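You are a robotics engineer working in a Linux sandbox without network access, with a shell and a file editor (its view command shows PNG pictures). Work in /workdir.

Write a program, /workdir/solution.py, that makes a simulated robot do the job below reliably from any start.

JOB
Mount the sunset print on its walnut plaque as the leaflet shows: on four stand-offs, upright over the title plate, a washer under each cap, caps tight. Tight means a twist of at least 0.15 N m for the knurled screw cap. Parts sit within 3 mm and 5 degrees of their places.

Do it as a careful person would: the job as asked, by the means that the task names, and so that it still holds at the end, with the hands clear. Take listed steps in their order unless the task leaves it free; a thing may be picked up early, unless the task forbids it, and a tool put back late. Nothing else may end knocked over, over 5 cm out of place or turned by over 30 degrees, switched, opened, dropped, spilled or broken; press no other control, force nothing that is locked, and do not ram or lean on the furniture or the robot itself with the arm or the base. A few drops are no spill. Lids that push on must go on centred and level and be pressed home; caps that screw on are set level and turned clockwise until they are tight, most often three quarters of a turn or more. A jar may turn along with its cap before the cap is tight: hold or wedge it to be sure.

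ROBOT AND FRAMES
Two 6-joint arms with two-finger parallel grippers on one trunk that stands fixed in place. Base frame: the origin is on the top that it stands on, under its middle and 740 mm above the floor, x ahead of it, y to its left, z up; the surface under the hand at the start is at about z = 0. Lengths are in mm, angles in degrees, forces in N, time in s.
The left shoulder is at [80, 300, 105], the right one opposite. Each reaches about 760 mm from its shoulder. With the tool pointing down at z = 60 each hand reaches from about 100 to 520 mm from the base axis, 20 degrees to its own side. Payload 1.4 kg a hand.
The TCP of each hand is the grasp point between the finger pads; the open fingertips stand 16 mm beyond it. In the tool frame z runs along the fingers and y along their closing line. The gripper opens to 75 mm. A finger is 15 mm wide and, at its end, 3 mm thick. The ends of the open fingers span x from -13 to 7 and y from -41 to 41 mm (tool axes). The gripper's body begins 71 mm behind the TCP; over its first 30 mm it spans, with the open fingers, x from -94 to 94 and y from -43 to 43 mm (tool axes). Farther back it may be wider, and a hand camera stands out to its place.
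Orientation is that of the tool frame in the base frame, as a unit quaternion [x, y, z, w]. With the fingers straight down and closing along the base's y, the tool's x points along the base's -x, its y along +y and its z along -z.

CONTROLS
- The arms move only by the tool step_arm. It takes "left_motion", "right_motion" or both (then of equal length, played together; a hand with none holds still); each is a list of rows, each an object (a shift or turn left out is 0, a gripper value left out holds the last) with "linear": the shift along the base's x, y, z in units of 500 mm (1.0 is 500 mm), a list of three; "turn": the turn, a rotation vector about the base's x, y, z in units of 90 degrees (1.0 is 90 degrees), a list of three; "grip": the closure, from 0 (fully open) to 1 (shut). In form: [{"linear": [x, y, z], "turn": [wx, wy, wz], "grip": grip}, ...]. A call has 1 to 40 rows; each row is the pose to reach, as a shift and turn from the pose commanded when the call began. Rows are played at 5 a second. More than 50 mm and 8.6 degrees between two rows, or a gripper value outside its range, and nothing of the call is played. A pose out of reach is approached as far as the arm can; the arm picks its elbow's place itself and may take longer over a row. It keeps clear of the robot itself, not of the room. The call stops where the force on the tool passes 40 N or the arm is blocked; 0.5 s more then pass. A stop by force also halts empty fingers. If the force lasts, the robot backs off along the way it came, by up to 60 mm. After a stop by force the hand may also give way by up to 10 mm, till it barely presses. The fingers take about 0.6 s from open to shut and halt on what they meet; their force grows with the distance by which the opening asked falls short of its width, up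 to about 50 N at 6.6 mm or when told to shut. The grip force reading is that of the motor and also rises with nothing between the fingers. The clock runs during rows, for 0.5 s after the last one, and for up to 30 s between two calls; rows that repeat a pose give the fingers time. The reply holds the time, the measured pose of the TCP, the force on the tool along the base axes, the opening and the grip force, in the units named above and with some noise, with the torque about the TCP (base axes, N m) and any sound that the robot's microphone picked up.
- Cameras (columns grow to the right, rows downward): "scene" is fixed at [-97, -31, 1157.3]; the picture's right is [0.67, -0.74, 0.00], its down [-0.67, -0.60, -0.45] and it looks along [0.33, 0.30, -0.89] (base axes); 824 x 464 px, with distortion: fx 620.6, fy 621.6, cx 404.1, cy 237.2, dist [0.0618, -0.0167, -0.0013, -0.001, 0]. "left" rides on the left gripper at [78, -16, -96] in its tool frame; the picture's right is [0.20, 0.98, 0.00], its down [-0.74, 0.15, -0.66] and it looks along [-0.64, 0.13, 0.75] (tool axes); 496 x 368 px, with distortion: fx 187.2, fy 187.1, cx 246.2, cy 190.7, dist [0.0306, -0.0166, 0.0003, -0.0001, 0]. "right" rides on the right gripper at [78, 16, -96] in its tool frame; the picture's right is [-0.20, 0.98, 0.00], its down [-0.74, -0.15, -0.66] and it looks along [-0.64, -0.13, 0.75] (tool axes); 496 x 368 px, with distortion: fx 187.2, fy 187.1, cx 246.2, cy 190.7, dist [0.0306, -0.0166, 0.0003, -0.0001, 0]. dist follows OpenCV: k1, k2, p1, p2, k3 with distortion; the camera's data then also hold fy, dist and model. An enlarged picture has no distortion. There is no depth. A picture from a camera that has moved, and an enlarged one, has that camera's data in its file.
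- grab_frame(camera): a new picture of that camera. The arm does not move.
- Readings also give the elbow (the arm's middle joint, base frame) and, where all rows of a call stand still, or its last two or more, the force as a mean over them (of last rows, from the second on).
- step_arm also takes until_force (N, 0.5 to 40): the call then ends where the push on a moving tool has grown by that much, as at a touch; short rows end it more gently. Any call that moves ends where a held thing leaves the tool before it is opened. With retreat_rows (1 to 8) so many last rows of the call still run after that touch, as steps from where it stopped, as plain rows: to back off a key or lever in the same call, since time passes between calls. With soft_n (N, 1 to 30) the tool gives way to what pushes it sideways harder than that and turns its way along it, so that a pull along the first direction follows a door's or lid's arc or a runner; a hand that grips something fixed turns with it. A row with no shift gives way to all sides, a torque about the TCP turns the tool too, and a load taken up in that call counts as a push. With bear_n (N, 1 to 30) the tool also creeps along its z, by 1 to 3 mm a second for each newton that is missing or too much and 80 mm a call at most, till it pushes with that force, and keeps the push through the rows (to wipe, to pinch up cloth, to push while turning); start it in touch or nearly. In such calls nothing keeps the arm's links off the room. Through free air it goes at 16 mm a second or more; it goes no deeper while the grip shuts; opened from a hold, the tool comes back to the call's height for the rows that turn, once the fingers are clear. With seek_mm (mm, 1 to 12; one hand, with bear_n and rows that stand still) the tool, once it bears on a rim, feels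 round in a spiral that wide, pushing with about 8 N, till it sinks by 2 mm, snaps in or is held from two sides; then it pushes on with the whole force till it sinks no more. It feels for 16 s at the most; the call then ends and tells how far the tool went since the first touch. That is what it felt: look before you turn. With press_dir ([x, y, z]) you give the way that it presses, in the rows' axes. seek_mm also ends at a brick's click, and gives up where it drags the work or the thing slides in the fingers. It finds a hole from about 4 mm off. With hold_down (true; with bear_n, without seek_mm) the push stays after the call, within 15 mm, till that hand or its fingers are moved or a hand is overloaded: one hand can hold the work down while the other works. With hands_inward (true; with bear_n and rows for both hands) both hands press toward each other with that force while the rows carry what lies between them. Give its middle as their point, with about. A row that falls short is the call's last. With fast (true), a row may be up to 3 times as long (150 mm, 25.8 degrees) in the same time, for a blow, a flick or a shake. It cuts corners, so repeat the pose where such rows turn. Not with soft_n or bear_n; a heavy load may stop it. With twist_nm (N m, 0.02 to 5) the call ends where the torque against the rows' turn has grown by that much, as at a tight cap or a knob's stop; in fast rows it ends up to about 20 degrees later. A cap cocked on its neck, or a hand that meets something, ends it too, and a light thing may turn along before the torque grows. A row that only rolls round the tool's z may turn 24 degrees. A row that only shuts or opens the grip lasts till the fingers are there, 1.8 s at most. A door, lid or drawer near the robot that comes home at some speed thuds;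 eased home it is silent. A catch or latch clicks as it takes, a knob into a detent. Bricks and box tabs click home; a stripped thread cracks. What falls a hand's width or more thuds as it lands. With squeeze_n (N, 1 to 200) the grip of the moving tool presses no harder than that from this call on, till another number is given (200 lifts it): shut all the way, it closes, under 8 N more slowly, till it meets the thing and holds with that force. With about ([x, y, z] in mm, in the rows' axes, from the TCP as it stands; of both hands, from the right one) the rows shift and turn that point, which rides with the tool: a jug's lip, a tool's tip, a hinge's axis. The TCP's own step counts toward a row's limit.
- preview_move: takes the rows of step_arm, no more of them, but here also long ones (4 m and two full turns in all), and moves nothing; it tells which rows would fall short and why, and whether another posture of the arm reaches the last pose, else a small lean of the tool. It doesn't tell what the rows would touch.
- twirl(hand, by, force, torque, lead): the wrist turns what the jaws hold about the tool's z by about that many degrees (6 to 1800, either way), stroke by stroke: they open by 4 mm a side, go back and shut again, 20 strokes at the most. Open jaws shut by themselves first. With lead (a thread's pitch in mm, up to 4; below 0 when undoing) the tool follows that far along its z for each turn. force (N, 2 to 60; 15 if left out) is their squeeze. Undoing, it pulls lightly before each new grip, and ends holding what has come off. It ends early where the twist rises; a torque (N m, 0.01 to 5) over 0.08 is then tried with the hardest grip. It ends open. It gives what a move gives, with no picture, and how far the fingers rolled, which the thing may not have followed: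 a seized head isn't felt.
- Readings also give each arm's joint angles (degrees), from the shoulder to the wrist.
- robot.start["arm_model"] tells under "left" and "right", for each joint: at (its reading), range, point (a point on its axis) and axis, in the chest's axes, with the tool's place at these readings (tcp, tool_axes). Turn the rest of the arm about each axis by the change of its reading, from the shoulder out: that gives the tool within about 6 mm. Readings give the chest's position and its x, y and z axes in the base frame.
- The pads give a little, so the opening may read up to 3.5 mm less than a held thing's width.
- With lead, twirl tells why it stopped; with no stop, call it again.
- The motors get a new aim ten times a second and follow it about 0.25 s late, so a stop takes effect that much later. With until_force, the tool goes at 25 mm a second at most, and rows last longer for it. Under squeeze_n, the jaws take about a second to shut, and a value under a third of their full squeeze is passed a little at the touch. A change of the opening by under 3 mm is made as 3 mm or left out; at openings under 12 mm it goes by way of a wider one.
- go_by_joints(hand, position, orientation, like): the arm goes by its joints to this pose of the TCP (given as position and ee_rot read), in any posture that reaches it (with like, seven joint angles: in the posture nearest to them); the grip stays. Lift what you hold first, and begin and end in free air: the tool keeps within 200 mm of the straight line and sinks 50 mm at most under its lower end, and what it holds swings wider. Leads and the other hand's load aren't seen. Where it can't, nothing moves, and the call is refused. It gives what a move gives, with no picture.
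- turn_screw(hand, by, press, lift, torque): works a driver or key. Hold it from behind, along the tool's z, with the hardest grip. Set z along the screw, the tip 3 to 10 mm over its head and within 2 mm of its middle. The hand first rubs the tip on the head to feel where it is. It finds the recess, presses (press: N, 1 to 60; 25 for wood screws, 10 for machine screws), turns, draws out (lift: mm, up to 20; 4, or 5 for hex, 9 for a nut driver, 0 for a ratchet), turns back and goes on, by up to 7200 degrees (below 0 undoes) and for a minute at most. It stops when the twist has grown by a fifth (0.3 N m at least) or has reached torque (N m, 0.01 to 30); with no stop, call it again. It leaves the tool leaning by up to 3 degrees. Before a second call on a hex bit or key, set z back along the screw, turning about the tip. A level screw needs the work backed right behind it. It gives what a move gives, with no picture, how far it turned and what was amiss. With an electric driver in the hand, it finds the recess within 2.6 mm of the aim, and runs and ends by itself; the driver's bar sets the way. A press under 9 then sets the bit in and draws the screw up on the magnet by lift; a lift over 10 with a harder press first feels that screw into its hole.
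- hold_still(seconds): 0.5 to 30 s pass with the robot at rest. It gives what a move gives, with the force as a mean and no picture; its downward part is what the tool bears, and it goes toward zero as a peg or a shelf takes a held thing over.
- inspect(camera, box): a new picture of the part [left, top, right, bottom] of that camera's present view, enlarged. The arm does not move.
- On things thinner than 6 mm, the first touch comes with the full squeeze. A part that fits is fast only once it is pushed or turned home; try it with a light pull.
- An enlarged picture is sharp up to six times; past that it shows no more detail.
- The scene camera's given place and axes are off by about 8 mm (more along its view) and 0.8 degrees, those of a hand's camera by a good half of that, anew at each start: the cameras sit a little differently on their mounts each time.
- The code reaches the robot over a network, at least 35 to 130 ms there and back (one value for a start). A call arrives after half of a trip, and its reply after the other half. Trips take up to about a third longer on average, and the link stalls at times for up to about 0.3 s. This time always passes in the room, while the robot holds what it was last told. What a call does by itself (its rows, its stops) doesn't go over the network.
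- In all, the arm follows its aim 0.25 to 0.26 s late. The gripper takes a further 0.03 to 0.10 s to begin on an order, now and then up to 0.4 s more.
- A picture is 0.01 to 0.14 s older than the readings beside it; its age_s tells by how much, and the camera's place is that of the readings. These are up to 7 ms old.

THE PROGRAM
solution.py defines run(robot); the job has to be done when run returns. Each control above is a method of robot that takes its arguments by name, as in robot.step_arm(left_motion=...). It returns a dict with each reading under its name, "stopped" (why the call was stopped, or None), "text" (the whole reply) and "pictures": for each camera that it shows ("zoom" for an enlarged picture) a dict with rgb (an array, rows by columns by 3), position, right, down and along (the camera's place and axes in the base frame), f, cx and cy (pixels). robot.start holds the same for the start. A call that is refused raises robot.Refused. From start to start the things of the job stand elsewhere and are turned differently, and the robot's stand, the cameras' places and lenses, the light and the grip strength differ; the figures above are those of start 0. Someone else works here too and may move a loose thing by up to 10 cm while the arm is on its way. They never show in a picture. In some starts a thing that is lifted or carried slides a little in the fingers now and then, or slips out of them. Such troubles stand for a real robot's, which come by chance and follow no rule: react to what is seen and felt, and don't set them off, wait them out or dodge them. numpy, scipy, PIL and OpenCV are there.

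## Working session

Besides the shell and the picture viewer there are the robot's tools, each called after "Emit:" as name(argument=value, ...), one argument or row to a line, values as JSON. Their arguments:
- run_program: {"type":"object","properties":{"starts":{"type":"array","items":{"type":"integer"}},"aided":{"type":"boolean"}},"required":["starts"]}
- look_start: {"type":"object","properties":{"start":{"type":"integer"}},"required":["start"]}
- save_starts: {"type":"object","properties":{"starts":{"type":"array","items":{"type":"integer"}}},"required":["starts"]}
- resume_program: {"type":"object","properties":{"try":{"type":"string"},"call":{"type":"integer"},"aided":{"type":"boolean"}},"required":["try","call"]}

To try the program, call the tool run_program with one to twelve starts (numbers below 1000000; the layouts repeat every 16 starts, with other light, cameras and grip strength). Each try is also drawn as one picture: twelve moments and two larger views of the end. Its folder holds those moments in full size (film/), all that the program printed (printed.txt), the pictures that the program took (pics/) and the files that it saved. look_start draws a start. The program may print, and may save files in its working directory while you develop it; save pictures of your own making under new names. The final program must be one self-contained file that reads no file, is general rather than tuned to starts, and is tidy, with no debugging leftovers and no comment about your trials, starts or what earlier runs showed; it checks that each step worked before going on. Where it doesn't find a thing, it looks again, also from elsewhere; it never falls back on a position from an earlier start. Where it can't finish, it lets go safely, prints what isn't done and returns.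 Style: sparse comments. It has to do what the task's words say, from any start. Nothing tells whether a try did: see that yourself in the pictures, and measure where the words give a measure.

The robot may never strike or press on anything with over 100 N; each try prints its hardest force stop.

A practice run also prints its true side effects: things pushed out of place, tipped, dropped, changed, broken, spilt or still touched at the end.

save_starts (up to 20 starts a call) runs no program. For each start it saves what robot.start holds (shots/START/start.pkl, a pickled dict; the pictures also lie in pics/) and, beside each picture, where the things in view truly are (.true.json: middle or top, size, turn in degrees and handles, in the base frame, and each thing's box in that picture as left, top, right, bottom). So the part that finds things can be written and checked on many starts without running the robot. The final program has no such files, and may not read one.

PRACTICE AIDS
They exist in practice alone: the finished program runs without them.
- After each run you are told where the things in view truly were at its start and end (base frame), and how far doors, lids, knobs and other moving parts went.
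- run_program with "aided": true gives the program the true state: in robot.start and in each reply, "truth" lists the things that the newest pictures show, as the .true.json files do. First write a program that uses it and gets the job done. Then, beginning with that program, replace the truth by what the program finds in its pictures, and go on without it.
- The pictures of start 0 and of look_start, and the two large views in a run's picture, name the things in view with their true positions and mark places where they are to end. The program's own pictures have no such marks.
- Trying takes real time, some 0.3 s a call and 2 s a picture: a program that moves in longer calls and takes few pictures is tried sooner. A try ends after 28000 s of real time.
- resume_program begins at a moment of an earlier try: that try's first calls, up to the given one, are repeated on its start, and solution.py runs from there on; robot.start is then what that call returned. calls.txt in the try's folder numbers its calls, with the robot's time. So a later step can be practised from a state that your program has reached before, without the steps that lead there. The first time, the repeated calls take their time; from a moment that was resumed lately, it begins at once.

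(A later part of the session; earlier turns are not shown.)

```bash
cd /workdir && cat src/parts.py; sed -n 1,161p src/things.py | grep -n "def \|^[A-Z]" | head -60; awk '/== Hardware call 194/{f=1} f' runs/031_start150/dbg.txt | grep -vE "^    (miss|plaque)" | cut -c1-150 | sed -n '1,75p'
```

```text
def face_edge(a, b):
    return soft(np.linalg.norm(np.log((a + 10.) / (b + 10.)), axis=-1), .08, .25) * soft(is_table(a), .9, .5)


def hole_edge(a, b):
    return differ(a, b) * soft(light(b) - light(a), .05, .3)


def flank_edge(a, b):
    return soft(np.linalg.norm(np.log((a + 10.) / (b + 10.)), axis=-1), .03, .14)


def black_edge(a, b):
    bluer = soft(tint(b)[1] - tint(a)[1], .04, .15) * is_hills(b)
    return np.maximum(soft(light(b) - light(a), .04, .25), bluer) * soft(a.max(-1), 125, 100)


class Kind:
    """A round part. Its frame has z along the axis and the origin in its middle."""

    def __init__(self, name, radius, height, hole, rims=None):
        self.name, self.radius, self.height, self.hole = name, radius, height, hole
        self.rims = rims or [(radius, height / 2)] * 2

    def model(self, eye, view, mirror=False):
        """mirror: its faces are upright, and so take the colour of what it lies on."""
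        out, half = [], self.height / 2
        rim, dark = circle(48), self is WASHER
        toward = rim @ eye - self.radius > 0
        for end, (radius, z) in zip((1, -1), self.rims):
            closed, shown = self is CAP and end > 0, end * eye[2] > half
            e = Edges(radius * rim + (0, 0, end * z), end * np.cross(UP, rim) * (1 if shown else -1),
                      black_edge if dark else face_edge if shown and not mirror else flank_edge, 0., .5)
            if not shown:
                e.D = -e.D * np.sign((np.cross(e.D, eye - e.P) @ UP) * -end)[:, None]
            out.append(e if shown and not dark else e.only(~toward if shown else toward))
            if shown and not closed and end * eye[2] > .3 * np.linalg.norm(eye):
                out.append(Edges(self.hole * circle(20) + (0, 0, end * half), end * np.cross(UP, circle(20)),
                                 flank_edge if dark or mirror else hole_edge, 0., .5))
        if np.hypot(*eye[:2]) > 2 * self.radius and not dark:
            low, high = vec(0, 0, 1.5 - half), vec(0, 0, half - (3. if self is CAP else 1.5))
            out += [line(a, b, flank_edge, 1.5, r=self.radius, sigma=.5) for a, b in ((low, high), (high, low))]
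        return out

    def hull(self, grow=0.):
        return np.concatenate([(self.radius + grow) * circle(12) + (0, 0, s * (self.height / 2 + grow)) for s in (-1, 1)])

    def level(self, axis):
        """How high the middle lies over its support."""
        return abs(axis[2]) * self.height / 2 + self.radius * math.sqrt(max(0., 1 - axis[2] ** 2))


BARREL, WASHER = Kind('barrel', 10.5, 19., 3.5), Kind('washer', 10.5, 3., 3.25)
CAP = Kind('cap', 11., 12., 3., [(9.75, 6.), (10.72, 6.)])


def along(axis, p):
    """A pose at p with its z along this axis."""
    turn = np.cross(UP, axis)
    angle = math.degrees(math.atan2(np.linalg.norm(turn), axis[2]))
    return pose(rotv(angle * unit(turn + (1e-9, 0, 0))), p)


def misfit(view, kind, T):
    """How much speaks against a steel part lying like this: wood within its outline, knurls on its face, a hole in a closed end."""
    def colours(P):
        px = view.project(app(T, P))
        return sample(view.img, px[None])[0], view.clear(px)

    c, seen = colours(np.concatenate([7 * circle(12) + (0, 0, z * kind.height) for z in (-.4, 0, .4)]))
    out = .3 * soft(np.maximum(is_pine(c), is_walnut(c)) @ seen / max(1, seen.sum()), .6, .9)
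    way = unit(app(inv(T), view.T[:3, 3]))
    face = np.concatenate([r * circle(16) for r in (1.5, 5., 6.5, 8.)]) + UP * math.copysign(kind.height / 2, way[2])
    (c, seen), *beside = (colours(face + d) for d in ((0, 0, 0), (.8, 0, 0), (0, .8, 0)))
    if abs(way[2]) > .25 and seen.mean() > .9:
        out += .25 * soft(sum(np.abs(light(b) - light(c))[16:].mean() for b, _ in beside), .05, .12)
        hole = np.percentile(light(c[16:32]), 25) - light(c[:16]).mean()
        out += .3 * soft(hole, .08, .2) * (kind is CAP and way[2] > 0)
    return out


def examine(view, px, rest, kinds):
    """Tries the ways in which a part could lie at this pixel, and gives the best fit. rest tells how high it would lie."""
    def lying(kind, axis, px, end, deg, reaches):
        face = axis * end * kind.height / 2
        T = along(axis, view.on_plane(px, rest(kind, axis) + face[2]) - face)
        zoom = view.f[0] / np.linalg.norm(T[:3, 3] - view.T[:3, 3])
        model = functools.partial(kind.model, mirror=abs(axis[2]) < .3)
        fit = track([view], model, T, doubt((4., 4., 1.), deg), [r * zoom for r in reaches] + [4, 2.5], swell=.15)
        share = (fit.share() + fit.share(black_edge)) / 2 if kind is WASHER else fit.share() - misfit(view, kind, fit.T)
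        fit.kind, fit.worth = kind, share * soft(fit.hits(), 15, 45) - .03 * (axis[2] < .98) - .05 * (abs(axis[2]) < .3)
        return fit

    def attempt(kind, tilt, bearing, deg, end=1):
        fit = lying(kind, rz(bearing) @ ry(tilt) @ UP, px, end, deg, (3.5, 1.6))
        axis, middle = fit.T[:3, 2:].T
        if 0 < tilt < 90 and fit.worth > .45:
            fit = lying(kind, axis, view.project(middle), 0, 4., (1.2,))
        return fit

    fits = [attempt(kind, 0, 0, 1.5) for kind in kinds]
    if max(f.worth for f in fits) < .85:
        toward = heading(view.T[:3, 3] - view.on_plane(px, rest(kinds[0], UP)))
        for kind in kinds:
            fits += [attempt(kind, 28, toward + b, 8.) for b in range(0, 360, 60)]
            if kind is WASHER:
                fits += [attempt(kind, 52, b, 10., 0) for b in range(0, 360, 30)]
            else:
                fits += [attempt(kind, 90, b, (1.5, 1.5, 15.), 0) for b in range(0, 360 if kind is CAP else 180, 23)]
                fits += [attempt(kind, 90, toward + b, (1.5, 1.5, 15.)) for b in range(-50, 51, 25)]
            if kind is CAP:
                fits += [attempt(kind, 32, toward + b, 8., 0) for b in range(120, 241, 30)] + [attempt(kind, 180, 0, 1.5, -1)]
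    return max(fits, key=lambda f: f.worth)


def band(values, step, inner, outer):
    """Means over a ring round every cell."""
    n = int(outer / step) + 1
    r = step * np.hypot(*np.mgrid[-n:n + 1, -n:n + 1])
    kernel = (soft(r, outer + step / 2, outer - step / 2) * soft(r, inner - step / 2, inner + step / 2)).astype(np.float32)
    return cv2.filter2D(values.astype(np.float32), -1, kernel / kernel.sum())


def discs(view, z=17., middle=None, span=360.):
    """Round tops of a part's size in a picture: kind, pixel and score of each."""
    step = 1.5
    x, y = view.T[:2, 3] if middle is None else middle[:2]
    grid = Map(step, (x - span, x + span), (y - span, y + span))
    c, weight = grid.seen(view, z)
    shown = weight > .03
    whole = (band(shown, step, -9, 9.) > .97) & (band(shown, step, 13., 19.) > .6)
    steel, black, lit = is_steel(c), is_black(c), light(c)

    def around(values):
        return band(values * shown, step, 13.5, 19.) / np.maximum(band(shown, step, 13.5, 19.), .1)

    hole = band(lit, step, 5., 8.5) - band(lit, step, -9, 2.2)
    ground = np.maximum.reduce([is_table(c), is_pine(c), is_walnut(c), is_hills(c)])
    scores = (band(steel, step, 4.5, 9.) - around(steel)) * soft(around(ground), .3, .7), \
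        (band(black, step, 4.5, 9.) - around(black)) * soft(around(ground), .2, .6)
    out = []
    for dark, score in enumerate(scores):
        score = cv2.GaussianBlur(score, (0, 0), .8) * whole
        for i, j in zip(*np.nonzero((score > .35) & (score == ndimage.maximum_filter(score, 15)))):
            near = hole[max(i - 2, 0):i + 3, max(j - 2, 0):j + 3].max()
            kind = WASHER if dark else BARREL if near > .25 else CAP
            out.append((kind, view.project(vec(*grid.xy[i, j], z)), score[i, j], weight[i, j], near))
    return out


def rounds(view, top, span):
    """Pixels where a close picture shows a round outline of a part's size, the clearest first."""
    grid = Map(1, (top[0] - span, top[0] + span), (top[1] - span, top[1] + span))
    c, weight = grid.seen(view, top[2])
    c, score = np.log(c + 10.), 0.
    for d in circle(24):
        (a, seen), (b, _) = ((np.roll(c, shift, (0, 1)), np.roll(weight, shift, (0, 1)))
                             for shift in (np.round(-r * d[:2]).astype(int) for r in (8.3, 12.2)))
        score = score + soft(np.linalg.norm(a - b, axis=-1), .05, .22) * (seen > 0) / 24
    score = cv2.GaussianBlur(score * (weight > 0), (0, 0), .8)[12:-12, 12:-12]
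    peaks = np.argwhere((score > .45) & (score == ndimage.maximum_filter(score, 11)))
    return [view.project(vec(*grid.xy[i + 12, j + 12], top[2])) for i, j in sorted(peaks, key=lambda at: -score[tuple(at)])]
3:def warmth(c):
7:def light(c):
11:def tint(c):
17:def is_table(c):
22:def is_walnut(c):
27:def is_pine(c):
32:def is_hills(c):
37:def is_sky(c):
42:def is_steel(c):
47:def is_black(c):
52:def differ(a, b):
56:def walnut_edge(a, b):
60:def foot_edge(a, b):
64:def title_edge(a, b):
70:def stud_edge(a, b):
74:def proud_edge(a, b):
78:def pine_edge(a, b):
82:def print_edge(a, b):
87:def bore_edge(a, b):
91:def finger_edge(a, b):
95:PLAQUE, BOARD, PRINT = vec(121.92, 91.44, 20.), vec(105., 85., 8.), vec(101.6, 63.5, 41.)
96:STUDS = corners(86.36, 48.26, 50.3, 8.7)
97:HOLES = corners(86.36, 48.26, 0.)
98:REST, SEAT, NUDGE = vec(60., 40., 40.), vec(0., 8.7, 40.), vec(.3, .3, .1)
101:def slab(eye, size, top_test, r=0.):
112:def stud_edges(eye, top, low, test):
119:def plaque_model(eye, view, stack, mounted):
134:def board_model(eye, view):
138:def print_model(eye, view):
144:def finger_model(eye, view):
== Hardware call 194 cpu 31 real 5.6
pick washer left [215.55 338.29  18.5 ] 0.9 of 4
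  seen washer 0.95 [-1.22  0.93 -0.58] [0.01 0.   1.  ]
  shut 18.5 [-0.03 -0.36  0.16 -0.03 -0.15 -0.25] [ 0.5 -2.1  4.3]
seat 2 90 -0.1
    held 0.69 0.82 [-3.85  1.05 15.31] -4.5
    held 0.82 0.82 [-3.85  0.95 15.27] -4.3
    held 0.86 0.86 [-3.83  1.04 15.15] -4.2
  dip 4.1 [1.53 0.24 4.2 ] [ 0.32  0.9   0.56 -0.47  0.62  0.73] [-1.4 -0.8  3. ]
    held 0.82 0.82 [-3.89  1.07 15.28] -4.3
  dip 4.4 [1.41 0.11 4.46] [ 0.32  1.52  0.62 -0.44  0.62  0.72] [-1.5 -0.8  3.2]
  check 0.56 38 z 41.6 [-2.44 -0.87  0.12  0.04  0.25  0.  ]
pick washer left [214.75 233.43  18.5 ] 1.5 of 3
  seen washer 0.91 [ 0.04  1.93 -0.05] [ 0. -0.  1.]
  seen washer 0.93 [-0.22  0.06 -0.02] [ 0. -0.  1.]
  seen washer 0.93 [ 0.4  -0.13  0.  ] [0. 0. 1.]
  shut 19.4 [-0.52  0.58  0.29 -0.13  0.17  0.05] [0.7 0.  4.3]
seat 0 330 -0.1
    held 0.81 0.81 [-0.7   0.66 13.32] -0.4
    held 0.87 0.87 [-0.7   0.68 13.29] -0.3
    held 0.84 0.84 [-0.12  0.25 12.54] -0.4
  dip 7.7 [0.77 0.72 6.84] [ 0.24  1.1   0.08 -0.25 -0.34 -0.43] [-1.1 -2.2 -0.2]
  check 0.84 57 z 41.3 [ 0.8  -1.61 -0.23  0.38  0.57 -0.  ]
pick washer left [215.33 286.65  18.5 ] 1.7 of 2
  sought anew 20.0 [0. 0. 0. 0. 0. 0.]
  seen washer 0.97 [ 0.3  -0.66 -0.35] [0. 0. 1.]
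  seen washer 0.96 [ 0.76 -0.21 -0.07] [-0.  0.  1.]
  seen washer 0.98 [-0.21  0.07  0.36] [-0.  0.  1.]
  shut 18.7 [-0.32 -0.61 -1.11  0.07  0.49  0.1 ] [0.3 0.1 1.8]
seat 1 105 -0.4
    held 0.73 0.73 [-0.21  0.57 11.74] -0.5
    held 0.80 0.80 [-0.28  0.49 11.85] -0.5
    held 0.84 0.84 [ 0.01  0.51 11.47] -0.5
  dip 6.1 [0.62 0.12 5.78] [ 0.01  0.56  0.63 -0.32  0.74 -0.35] [ 0.2 -0.1  0. ]
  check 0.81 55 z 41.6 [-0.71 -0.87  0.07 -0.01  0.09  0.  ]
pick washer left [215.14 182.07  18.5 ] 2.7 of 1
  seen washer 0.91 [-0.34  0.08 -0.18] [ 0.01 -0.01  1.  ]
  seen washer 0.91 [ 0.01 -0.23  0.03] [ 0.01 -0.    1.  ]
  shut 18.5 [-1.12  0.81 -0.97  0.2   0.33 -0.14] [0.7 0.4 3.9]
seat 3 285 0.1
    held 0.76 0.76 [ 0.39  0.49 11.41] -0.2
    held 0.86 0.86 [ 0.43  0.5  11.42] -0.2
    held 0.82 0.82 [ 0.37  0.5  11.5 ] -0.2
    held 0.84 0.84 [ 0.43  0.51 11.43] -0.2
    held 0.88 0.88 [ 0.41  0.53 11.4 ] -0.1
  dip 6.2 [ 0.41 -0.15  5.99] [ 0.22  1.09  0.07 -0.39 -0.64  0.53] [-1.6 -1.8 -0.1]
  check 0.87 59 z 40.1 [-0.79  0.67 -1.36  1.11  0.4  -0.  ]
  regard left 1.3 [-13.  -1. 164.]
  check 0.90 61 z 40.2 [ 0.1  -0.08 -1.26  0.02 -0.07 -0.  ]
  regard left 0.8 [-13.  -1. 164.]
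  check 0.85 58 z 41.3 [ 0.04  0.04 -0.19 -0.02 -0.04 -0.  ]
  regard left 1.1 [ -5. -38. 160.]
  check 0.40 27 z 41.3 [-0.16 -1.13 -0.15 -0.   -0.07  0.  ]
  regard left 1.8 [-20.  45. 157.]
  check 0.21 14 z 41.7 [ 1.79 -0.75  0.22  0.04  0.01 -0.  ]
search 1
SETBACK the washer is not on its stud ['step', 'check', 'missing']
pick washer left [342.7  438.33  49.3 ] -4.6 of 1
  seen washer 0.92 [ 0.34 -2.4  -0.89] [-0.07 -0.78  0.62]
  seen washer 0.94 [-0.3  -0.71  0.46] [-0.08 -0.77  0.63]
  shut 19.1 [-0.45 -0.2  -0.9  -0.1   0.13 -0.19] [ 0.6 -0.3  1.7]
seat 2 120 9.1
    held 0.78 0.78 [-2.27  0.51 12.63] 9.5
    held 0.88 0.88 [-2.34  0.52 12.78] 9.4
    held 0.82 0.82 [-2.22  0.45 12.66] 9.3
  dip 5.3 [0.01 0.37 5.28] [-0.25  0.81  0.87 -0.78  0.69 -0.53] [-0.3 -0.3  1.6]
  check 0.91 62 z 40.5 [ 0.33 -0.93 -1.01 -0.46 -0.25  0.  ]
  regard left 0.9 [  9.   9. 164.]
  check 0.93 63 z 40.3 [-0.26 -0.33 -1.16 -0.06  0.1   0.  ]
  regard left 0.9 [ 12.   5. 164.]
  check 0.88 60 z 41.5 [-0.01  0.03  0.    0.02  0.    0.  ]
  regard left 0.9 [  9.   9. 164.]
  check 0.90 61 z 40.4 [-0.53 -0.24 -1.15 -0.12  0.12  0.  ]
== Caps call 371 cpu 49 real 11.4
pick cap left [464.22 216.6    6.  ] 0.5 of 4
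```

```bash
cd /workdir && wc -l src/*.py && cat build.sh
```

```text
   316 src/arm.py
    58 src/belief.py
    89 src/cam.py
   126 src/caps.py
   134 src/edge.py
   149 src/find.py
   359 src/hands.py
    75 src/job.py
   133 src/kin.py
   164 src/parts.py
   187 src/room.py
   314 src/scene.py
   528 src/sheet.py
   169 src/things.py
  2801 total
#!/bin/bash
cd /workdir
S=""; for m in kin cam edge things belief arm find parts room scene hands sheet caps job; do [ -f src/$m.py ] && S="$S src/$m.py"; done
if [ -n "$1" ]; then cat $S exp/base.py exp/$1.py > solution.py; else cat $S | grep -v '#D$' > solution.py; fi
python3 -m py_compile solution.py && wc -l solution.py
```

```bash
cd /workdir && cat src/hands.py
```

```text
PAD, TIPS, OPEN, LEAN = vec(-1., 0., 11.), vec((5., 0., 16.), (-5., 0., 16.), (-14.6, 0., 8.)), 40., 33.


class Hold:
    """A round part in the fingers: its middle in the tool frame, and the lean of the tool that sets it upright."""

    def __init__(self, kind, T):
        axis = T[:3, 2] * (-1 if kind is not CAP and T[2, 2] > 0 else 1)
        self.kind, self.middle, self.lean = kind, T[:3, 3], math.degrees(math.atan2(-axis[0], -axis[2]))
        self.taken, self.snags, self.depth, self.weight = self.held(), 0, 0., .35 * (kind is not WASHER)
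        self.stud = None

    def held(self):
        return pose(down(0, self.lean).T, self.middle)

    def points(self):
        return app(self.held(), self.kind.hull())

    def foot(self):
        return app(self.held(), (0., 0., -self.kind.height / 2))

    def tool(self, foot, yaw, lean=None):
        """The tool's pose that puts the part's foot here."""
        R = down(yaw, self.lean if lean is None else lean)
        return pose(R, foot - R @ self.foot())

    def outlook(self, top, yaw):
        """A pose over this stud in which the part does not hide it from the camera."""
        ahead = max(0., 18 - 20 * math.tan(math.radians(36 + self.lean)))
        return self.tool(top + rz(yaw) @ vec(ahead, 0., 20.), yaw)

    def measure(self, arm, view):
        """Finds in a picture how the part sits in the fingers. Tells whether it was made out."""
        arm.place(view)
        view = view.bare().covered(arm.hulls(), .2)
        view.T = arm.lens()
        best = first = track([view], self.kind.model, self.taken, doubt((2.5, 1., 1.), (.5, .7, .5)), (14, 14, 7, 3, 2), self.held())
        for tilt in (0., 22., -22., 45., -45.)[:0 if first.share() > .85 else 5 if self.kind is WASHER else 1]:
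            fit = track([view], self.kind.model, self.held() @ pose(ry(tilt)), doubt((6., 2., 3.), (.5, 9., .5)), (40, 14, 7, 3, 2))
            best = max(best, fit, key=lambda f: f.share() + .1 * (f is first))
        if best.share() > .6:
            now = Hold(self.kind, best.T)
            self.middle, self.lean, self.taken = now.middle, now.lean, self.taken if best is first else now.taken
        print(f'    held {first.share():.2f} {best.share():.2f}', self.middle, f'{self.lean:.1f}')  #D
        return best.share() > .6

    def aim(self, arm, top):
        """Where the foot seems to be when it is on this stud's top; the pictures tell depth less well than direction."""
        return top + self.depth * unit(top - (arm.tool() @ arm.lens())[:3, 3])


def grasps(part, ground):
    """Tool poses that would hold a part by its flanks, each with a cost."""
    flat = part.kind is WASHER
    for yaw in heading(part.axis) + np.arange(0., 360., 15.):
        ahead, across, up = part.axis @ rz(yaw)
        tilt, skew = -math.degrees(math.atan2(ahead, up)), max(0., abs(across) - .12) / .12
        for lean in ([0., 12., -12., 22., -22., LEAN, -LEAN, 42., -42.] + [tilt] * (10 < abs(tilt) < LEAN + 4)) * int(skew < 3):
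            R = down(yaw, lean)
            p = part.middle + (2 * UP if flat else part.axis * (up > .5)) - R @ PAD
            lift = max(0., ground + (.2 if flat else 2.5) - (TIPS @ R.T + p)[:, 2].min())
            for extra in (0.,) if flat else (0., 3., 5.5):
                yield (lean / 24) ** 2 + ((lift + extra) / 3.5) ** 2 + skew ** 2, pose(R, p + UP * (lift + extra))


class Hardware:
    """Brings the small parts of one kind to the studs."""
    ENTERED = 4.4

    def __init__(self, scene, kind):
        self.scene, self.kind, self.studs, self.placed = scene, kind, [0, 1, 2, 3], []
        self.trying, self.failed = [], []

    def step(self):
        """Does what comes next. Tells whether every stud has its part."""
        arm, self.trying = self.scene.holder(), []
        if arm and arm.hold.kind is not self.kind:
            self.set_down(arm)
        elif self.placed:
            self.check(self.placed[0])
            self.placed.pop(0)
        elif arm is None:
            self.pick()
        else:
            _, k, yaw = self.seating(arm, arm.hold)
            arm.hold.snags += 1
            if k is None or arm.hold.snags > 3:
                self.set_down(arm)
            else:
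                self.seat(arm, k, yaw)
                self.release(arm, k)
        return self.done()

    def done(self):
        return not self.studs and not self.placed

    def release(self, arm, k):
        """Lets go of the part. It has to be checked, and after the last one so have the others."""
        stack = self.scene.stack
        self.studs.remove(k)
        stack[k] += self.kind.height
        self.placed = [k] + [j for j in range(4) if j != k and stack[j] == stack[k] and not self.studs]
        self.let_go(arm)

    def recover(self):
        """A part that has left the fingers on its way to a stud is looked for on that stud first."""
        self.failed, self.trying, arm = self.failed + self.trying, [], self.scene.holder()
        if arm and arm.width < self.kind.radius and arm.hold.stud in self.studs:
            self.release(arm, arm.hold.stud)
        self.scene.recover()

    def again(self, arm, p, yaw):
        """A cost for going back to where something went wrong, most of all in the same way."""
        return sum(1. + 2. * (a is arm and abs(wrap(y - yaw)) < 40) for a, q, y in self.failed if math.dist(q[:2], p[:2]) < 15)

    def give_up(self):
        if arm := self.scene.holder():
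            self.set_down(arm)

    def seating(self, arm, hold):
        """The cheapest way to put a part that is held like this on a stud: cost, stud and yaw."""
        scene, best = self.scene, (np.inf, None, None)
        for k in self.studs * int(-LEAN - 4 < hold.lean < 26 and self.floor(hold) < STUDS[0, 2] - 4.2):
            top = scene.stud(k)
            scene.furnish(arm, top, idle=False)
            for yaw in range(0, 360, 15):
                tools = [hold.tool(vec(*top[:2], self.drop(hold, k)), yaw), hold.outlook(top, yaw)]
                if (q := arm.solve(tools[0])) is not None:
                    cost = .4 - .4 * math.cos(math.radians(yaw - heading(scene.plaque.pose()[:3, 3] - top)))
                    cost += (hold.lean / 24) ** 2 + abs(abs(q[5]) - 65) / 90 + self.again(arm, top, yaw) / 2
                    if cost < best[0]:
                        best = min(best, (cost + scene.strain(arm, tools, OPEN), k, yaw), key=lambda b: b[0])
        return best

    def floor(self, hold):
        """How low the part's foot may go. A fingertip that touched a corner of the loose print would make it flip."""
        tips = ((TIPS - hold.foot()) @ down(0, hold.lean).T)[:, 2].min()
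        return (PLAQUE[2] if self.kind is BARREL else SEAT[2]) + 2.3 - tips

    def drop(self, hold, k):
        """The height of the part's foot at which it is let go."""
        return 46.5 if self.kind is CAP else max(self.scene.stack[k] + 4.5, self.floor(hold))

    def plan(self, parts, arms):
        """The cheapest grasp of one of these parts, counting what must follow: cost, arm, part and tool pose."""
        scene, best, seats = self.scene, (np.inf, None, None, None), {}
        for part, arm in itertools.product(parts, arms):
            in_the_way = any(math.dist(part.middle[:2], scene.stud(k)[:2]) < 15 for k in self.studs)
            for cost, T in sorted(grasps(part, scene.support(part.middle)), key=lambda g: g[0]):
                q = arm.solve(T)
                if arm.chain.room(q) < 3:
                    continue
                cost += np.abs(q - arm.q).max() / 150 + 1.5 * self.again(arm, part.middle, facing(T)) - 6 * in_the_way
                if cost > best[0]:
                    continue
                hold = Hold(self.kind, inv(T) @ along(part.axis, part.middle))
                if (key := (arm, round(hold.lean / 3))) not in seats:
                    seats[key] = min(self.seating(arm, hold)[0], 4.5 + max(0., abs(hold.lean) - LEAN) / 8)
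                if (cost := cost + seats[key]) < best[0]:
                    scene.furnish(arm, part.middle, idle=False)
                    cost += scene.strain(arm, [arm.over(T, h) for h in (0, 12, 25)], OPEN)
                    best = min(best, (cost, arm, part, T), key=lambda b: b[0])
        return best

    def above(self, arm, T):
        """Joint angles from which to look at a grasp before making it."""
        self.scene.furnish(arm)
        goals = [q for h in (45, 35, 25) if (q := leaning(arm, arm.over(T, h))) is not None]
        return max(goals, key=lambda q: min(6., self.scene.room.clearance(arm, [q], OPEN)[0]), default=None)

    def pick(self):
        scene = self.scene
        parts = [part for part in scene.parts if part.kind is self.kind and part.votes[self.kind] > .45]
        _, arm, part, T = self.plan(parts, scene.arms)
        if part is None:
            parts = [part for part in scene.parts if not part.examined and (part.kind is WASHER) == (self.kind is WASHER)]
            _, arm, part, T = self.plan(parts, scene.arms)
        if part is None:
            scene.search()
            raise Setback(f'no {self.kind.name} can be seen and reached')
        print('pick', self.kind.name, arm.side, part.middle, f'{_:.1f} of {len(parts)}')  #D
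        scene.park(scene.other(arm))
        for _ in range(3):
            self.trying = [(arm, part.middle, facing(T))]
            scene.travel(arm, self.above(arm, T), OPEN)
            if not self.examine(arm, part):
                return
            before, T = T, self.plan([part], [arm])[3]
            if T is None:
                raise Setback('a part cannot be grasped')
            if stride(T, before) < 30:
                break
        arm.slide(arm.over(T, 22), within=2.5)
        arm.slide(T, within=1.5)
        arm.grip(0., 6, squeeze_n=45)
        print(f'  shut {arm.width:.1f}', gap(arm.tool(), T), arm.force)  #D
        if abs(arm.width + 1 - 2 * self.kind.radius) > 2.5:
            arm.grip(OPEN)
            raise Setback('the fingers missed the ' + self.kind.name)
        held = inv(arm.tool()) @ along(part.axis, part.middle)
        arm.hold = Hold(self.kind, shifted(held, (0., -held[1, 3], 0.)))
        scene.parts.remove(part)
        arm.rise(45.)

    def examine(self, arm, part):
        """Takes a close look at where and how a part lies. Tells whether it is of the right kind."""
        scene, kind = self.scene, self.kind
        wide = arm.look()
        for thing in scene.things:
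            scene.follow(thing, wide)
        close, best = arm.zoom(part.middle, 75), None
        top, rest = part.middle + UP * kind.height / 2, scene.resting(part.middle)
        for px in rounds(close, top, 34)[:2] + [close.project(top)]:
            fit = examine(close, px, rest, [BARREL, CAP] if kind is BARREL else [kind])
            best = fit if best is None or fit.worth > best.worth else best
            if best.worth > .8:
                break
        print(f'  seen {best.kind.name} {best.worth:.2f}', best.T[:3, 3] - part.middle, best.T[:3, 2])  #D
        arm.robot.stash('examine', close, T=best.T, kind=best.kind.name)  #D
        if best.worth < .6:
            if best.worth < .35 or self.again(arm, part.middle, 0.):
                scene.parts.remove(part)
            scene.list_parts([wide])
            raise Setback(f'the {kind.name} cannot be made out where it was')
        part.middle, part.axis, part.weight = best.T[:3, 3], best.T[:3, 2], 9.
        part.votes, part.examined = {best.kind: 9.}, True
        if best.kind is not CAP and part.axis[2] < 0:
            part.axis = -part.axis
        scene.list_parts([wide])
        return best.kind is kind

    def spots(self, arm):
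        """Free places on the table, those handiest for the arm at the plaque first."""
        scene = self.scene
        scene.furnish()
        middle = scene.plaque.pose()[:3, 3]
        near = min(scene.arms, key=lambda a: np.linalg.norm(a.chain.base - middle))
        P = Map(16, (90, 560), (-500, 800)).xy.reshape(-1, 2)
        free = scene.room.distance(np.pad(P, ((0, 0), (0, 2))) + (0, 0, 2, 0))
        cost = sum((np.maximum(np.abs(np.linalg.norm(P - a.chain.base[:2], axis=1) - 300) - 110, 0) / 40) ** 2 for a in (near, arm))
        cost += np.linalg.norm(P - arm.tool()[:2, 3], axis=1) / 300 + np.maximum(70 - free, 0) / 10
        return P[np.argsort(cost + 99 * (free < 30))[:60:3]]

    def set_down(self, arm):
        """Stands the held part on the table as upright as can be, to take it again in a better way."""
        scene, hold, best = self.scene, arm.hold, (np.inf, None)
        for n, spot in enumerate(self.spots(arm)):
            scene.furnish(arm, idle=False)
            for yaw, lean in itertools.product(range(0, 360, 30), {np.clip(hold.lean, -m, m) for m in (22., LEAN, 42.)}):
                R = down(yaw, lean)
                low = min((hold.points() @ R.T)[:, 2].min() - 1., (TIPS @ R.T)[:, 2].min() - 1.5)
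                T = pose(R, vec(*(spot - (R @ hold.middle)[:2]), -low))
                if (cost := n / 6 + ((hold.lean - lean) / 14) ** 2) < best[0]:
                    cost += scene.strain(arm, [T, shifted(T, 30 * UP)], OPEN)
                    best = min(best, (cost, T), key=lambda b: b[0])
        if (T := best[1]) is None:
            raise Setback('there is no room to set a part down')
        print('set down', app(T, hold.middle), hold.lean)  #D
        scene.travel(arm, self.above(arm, T))
        arm.slide(shifted(T, 12 * UP), within=2.)
        arm.slide(T, within=1.5)
        part = Part(app(arm.tool(), hold.middle))
        part.middle[2], part.votes = hold.kind.height / 2, {hold.kind: 9.}
        self.let_go(arm)
        scene.parts.append(part)

    def let_go(self, arm):
        arm.hold = None
        arm.grip(OPEN, 3)
        arm.rise(45.)

    def sight(self, arm, k):
        """Looks at the stud and the held part. Tells whether the part was made out."""
        if arm.width < self.kind.radius:
            raise Setback(f'the {self.kind.name} has left the fingers')
        seen = arm.hold.measure(arm, close := self.scene.sight(arm, k))  #D
        arm.robot.stash('sight', close, H=arm.hold.held(), kind=self.kind.name, k=k, stack=list(self.scene.stack), mounted=self.scene.mounted, plaque=self.scene.plaque.pose())  #D
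        print('    miss', arm.misses(arm.hold.foot()[None], self.scene.stud(k))[0])  #D
        return seen  #D
        return arm.hold.measure(arm, self.scene.sight(arm, k))

    def approach(self, arm, k, yaw):
        self.scene.travel(arm, arm.solve(arm.hold.outlook(self.scene.stud(k), yaw)))
        self.sight(arm, k)

    def seat(self, arm, k, yaw):
        scene, hold, lean, depths = self.scene, arm.hold, arm.hold.lean, [0.]
        print('seat', k, yaw, f'{hold.lean:.1f}')  #D
        self.trying, hold.stud = [(arm, scene.stud(k), yaw)], k
        self.approach(arm, k, yaw)
        for aside in vec((0, 0, 0), (0, 0, 0), (0, 1.3, 0), (0, -1.3, 0), (1.3, 0, 0), (-1.3, 0, 0)) @ rz(-yaw):
            if abs(hold.lean - lean) > 7:
                raise Setback(f'the {self.kind.name} has turned in the fingers')
            arm.slide(hold.tool(scene.stud(k) + 5 * UP, yaw), within=2.)
            for _ in range(3):
                arm.line_up(hold.foot()[None], hold.aim(arm, scene.stud(k)) + aside, 4.5, .45)
                self.sight(arm, k)
                if np.linalg.norm(arm.misses(hold.foot()[None], hold.aim(arm, scene.stud(k)) + aside)[0, :2]) < .6:
                    break
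            if self.thread(arm, k, depths):
                if app(arm.tool(), hold.foot())[2] > self.drop(hold, k) + 2:
                    arm.slide(hold.tool(vec(*scene.stud(k)[:2], self.drop(hold, k)), yaw), 6.)
                return
            arm.dip(hold.foot(), scene.stud(k)[2] + 7.)
        raise Setback(f'the {self.kind.name} does not go on the stud')

    def thread(self, arm, k, depths):
        """Lowers the part, and tells whether the stud has gone into it. depths: how far down it seemed in the tries before."""
        hold, lean, top = arm.hold, arm.hold.lean, STUDS[k, 2]
        enough = min(self.ENTERED + max(-1.2, min(depths)), top - self.floor(hold) - .8)
        for depth in (5.5, 8.):
            arm.dip(hold.foot(), max(hold.aim(arm, self.scene.stud(k))[2] - depth, self.floor(hold)), top + 1.5)
            felt = top - app(arm.tool(), hold.foot())[2]
            known = self.sight(arm, k)
            seen = self.scene.stud(k) - app(arm.tool(), hold.foot())
            print(f'  dip {felt:.1f}', seen, arm.aim - arm.q, arm.force)  #D
            if abs(hold.lean - lean) > 12 or self.kind is WASHER and not known:
                return False
            if (felt + seen[2]) / 2 > enough:
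                return np.linalg.norm(seen[:2]) < 3
            if (felt + seen[2]) / 2 < enough - 1.8 and self.kind is WASHER:
                break
        if abs(hold.lean - lean) < 4:
            depths.append(seen[2])
            hold.depth += .7 * (np.clip(1.2 * seen[2], -3., 3.) - hold.depth)
        return False

    def height(self, k, close, z, play):
        """How high the middle of the part on this stud is, about z; None if the picture shows no such part."""
        T = pose(p=vec(*self.scene.stud(k)[:2], z))
        fit = track([close], self.kind.model, T, doubt(play, 1.), (20, 10, 5, 2))
        self.scene.robot.stash('check', close, T=fit.T, kind=self.kind.name)  #D
        print(f'  check {fit.share():.2f} {fit.hits()} z {fit.T[2, 3]:.1f}', gap(fit.T, T))  #D
        return fit.T[2, 3] if fit.share() > .5 and np.linalg.norm(gap(fit.T, T)[:2]) < 4 else None

    def check(self, k):
        """Makes sure that the part rests on its stud, if need be from several places."""
        scene, z = self.scene, self.scene.stack[k] - self.kind.height / 2
        for arm in scene.arms:
            if math.dist(arm.tool()[:3, 3], scene.stud(k)) < 70:
                if self.height(k, arm.zoom(scene.stud(k), 75), z, (1.5, 1.5, .7)):
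                    return
        for _ in range(2):
            arm = scene.regard(scene.arms, scene.stud(k)[None], 165.)
            if self.height(k, scene.sight(arm, k), z, (1., 1., .7)):
                return
        self.missing(arm, k, z - self.kind.height / 2)

    def missing(self, arm, k, stack):
        """Searches for a part that should be on this stud; it may be leaning against it."""
        self.studs.append(k)
        self.scene.stack[k], self.placed = stack, []
        self.scene.search([arm])
        if all(math.dist(part.middle[:2], self.scene.stud(k)[:2]) > 15 for part in self.scene.parts):
            self.scene.parts.append(part := Part(self.scene.stud(k) - UP))
            part.votes = {self.kind: 1.}
        raise Setback(f'the {self.kind.name} is not on its stud')
```

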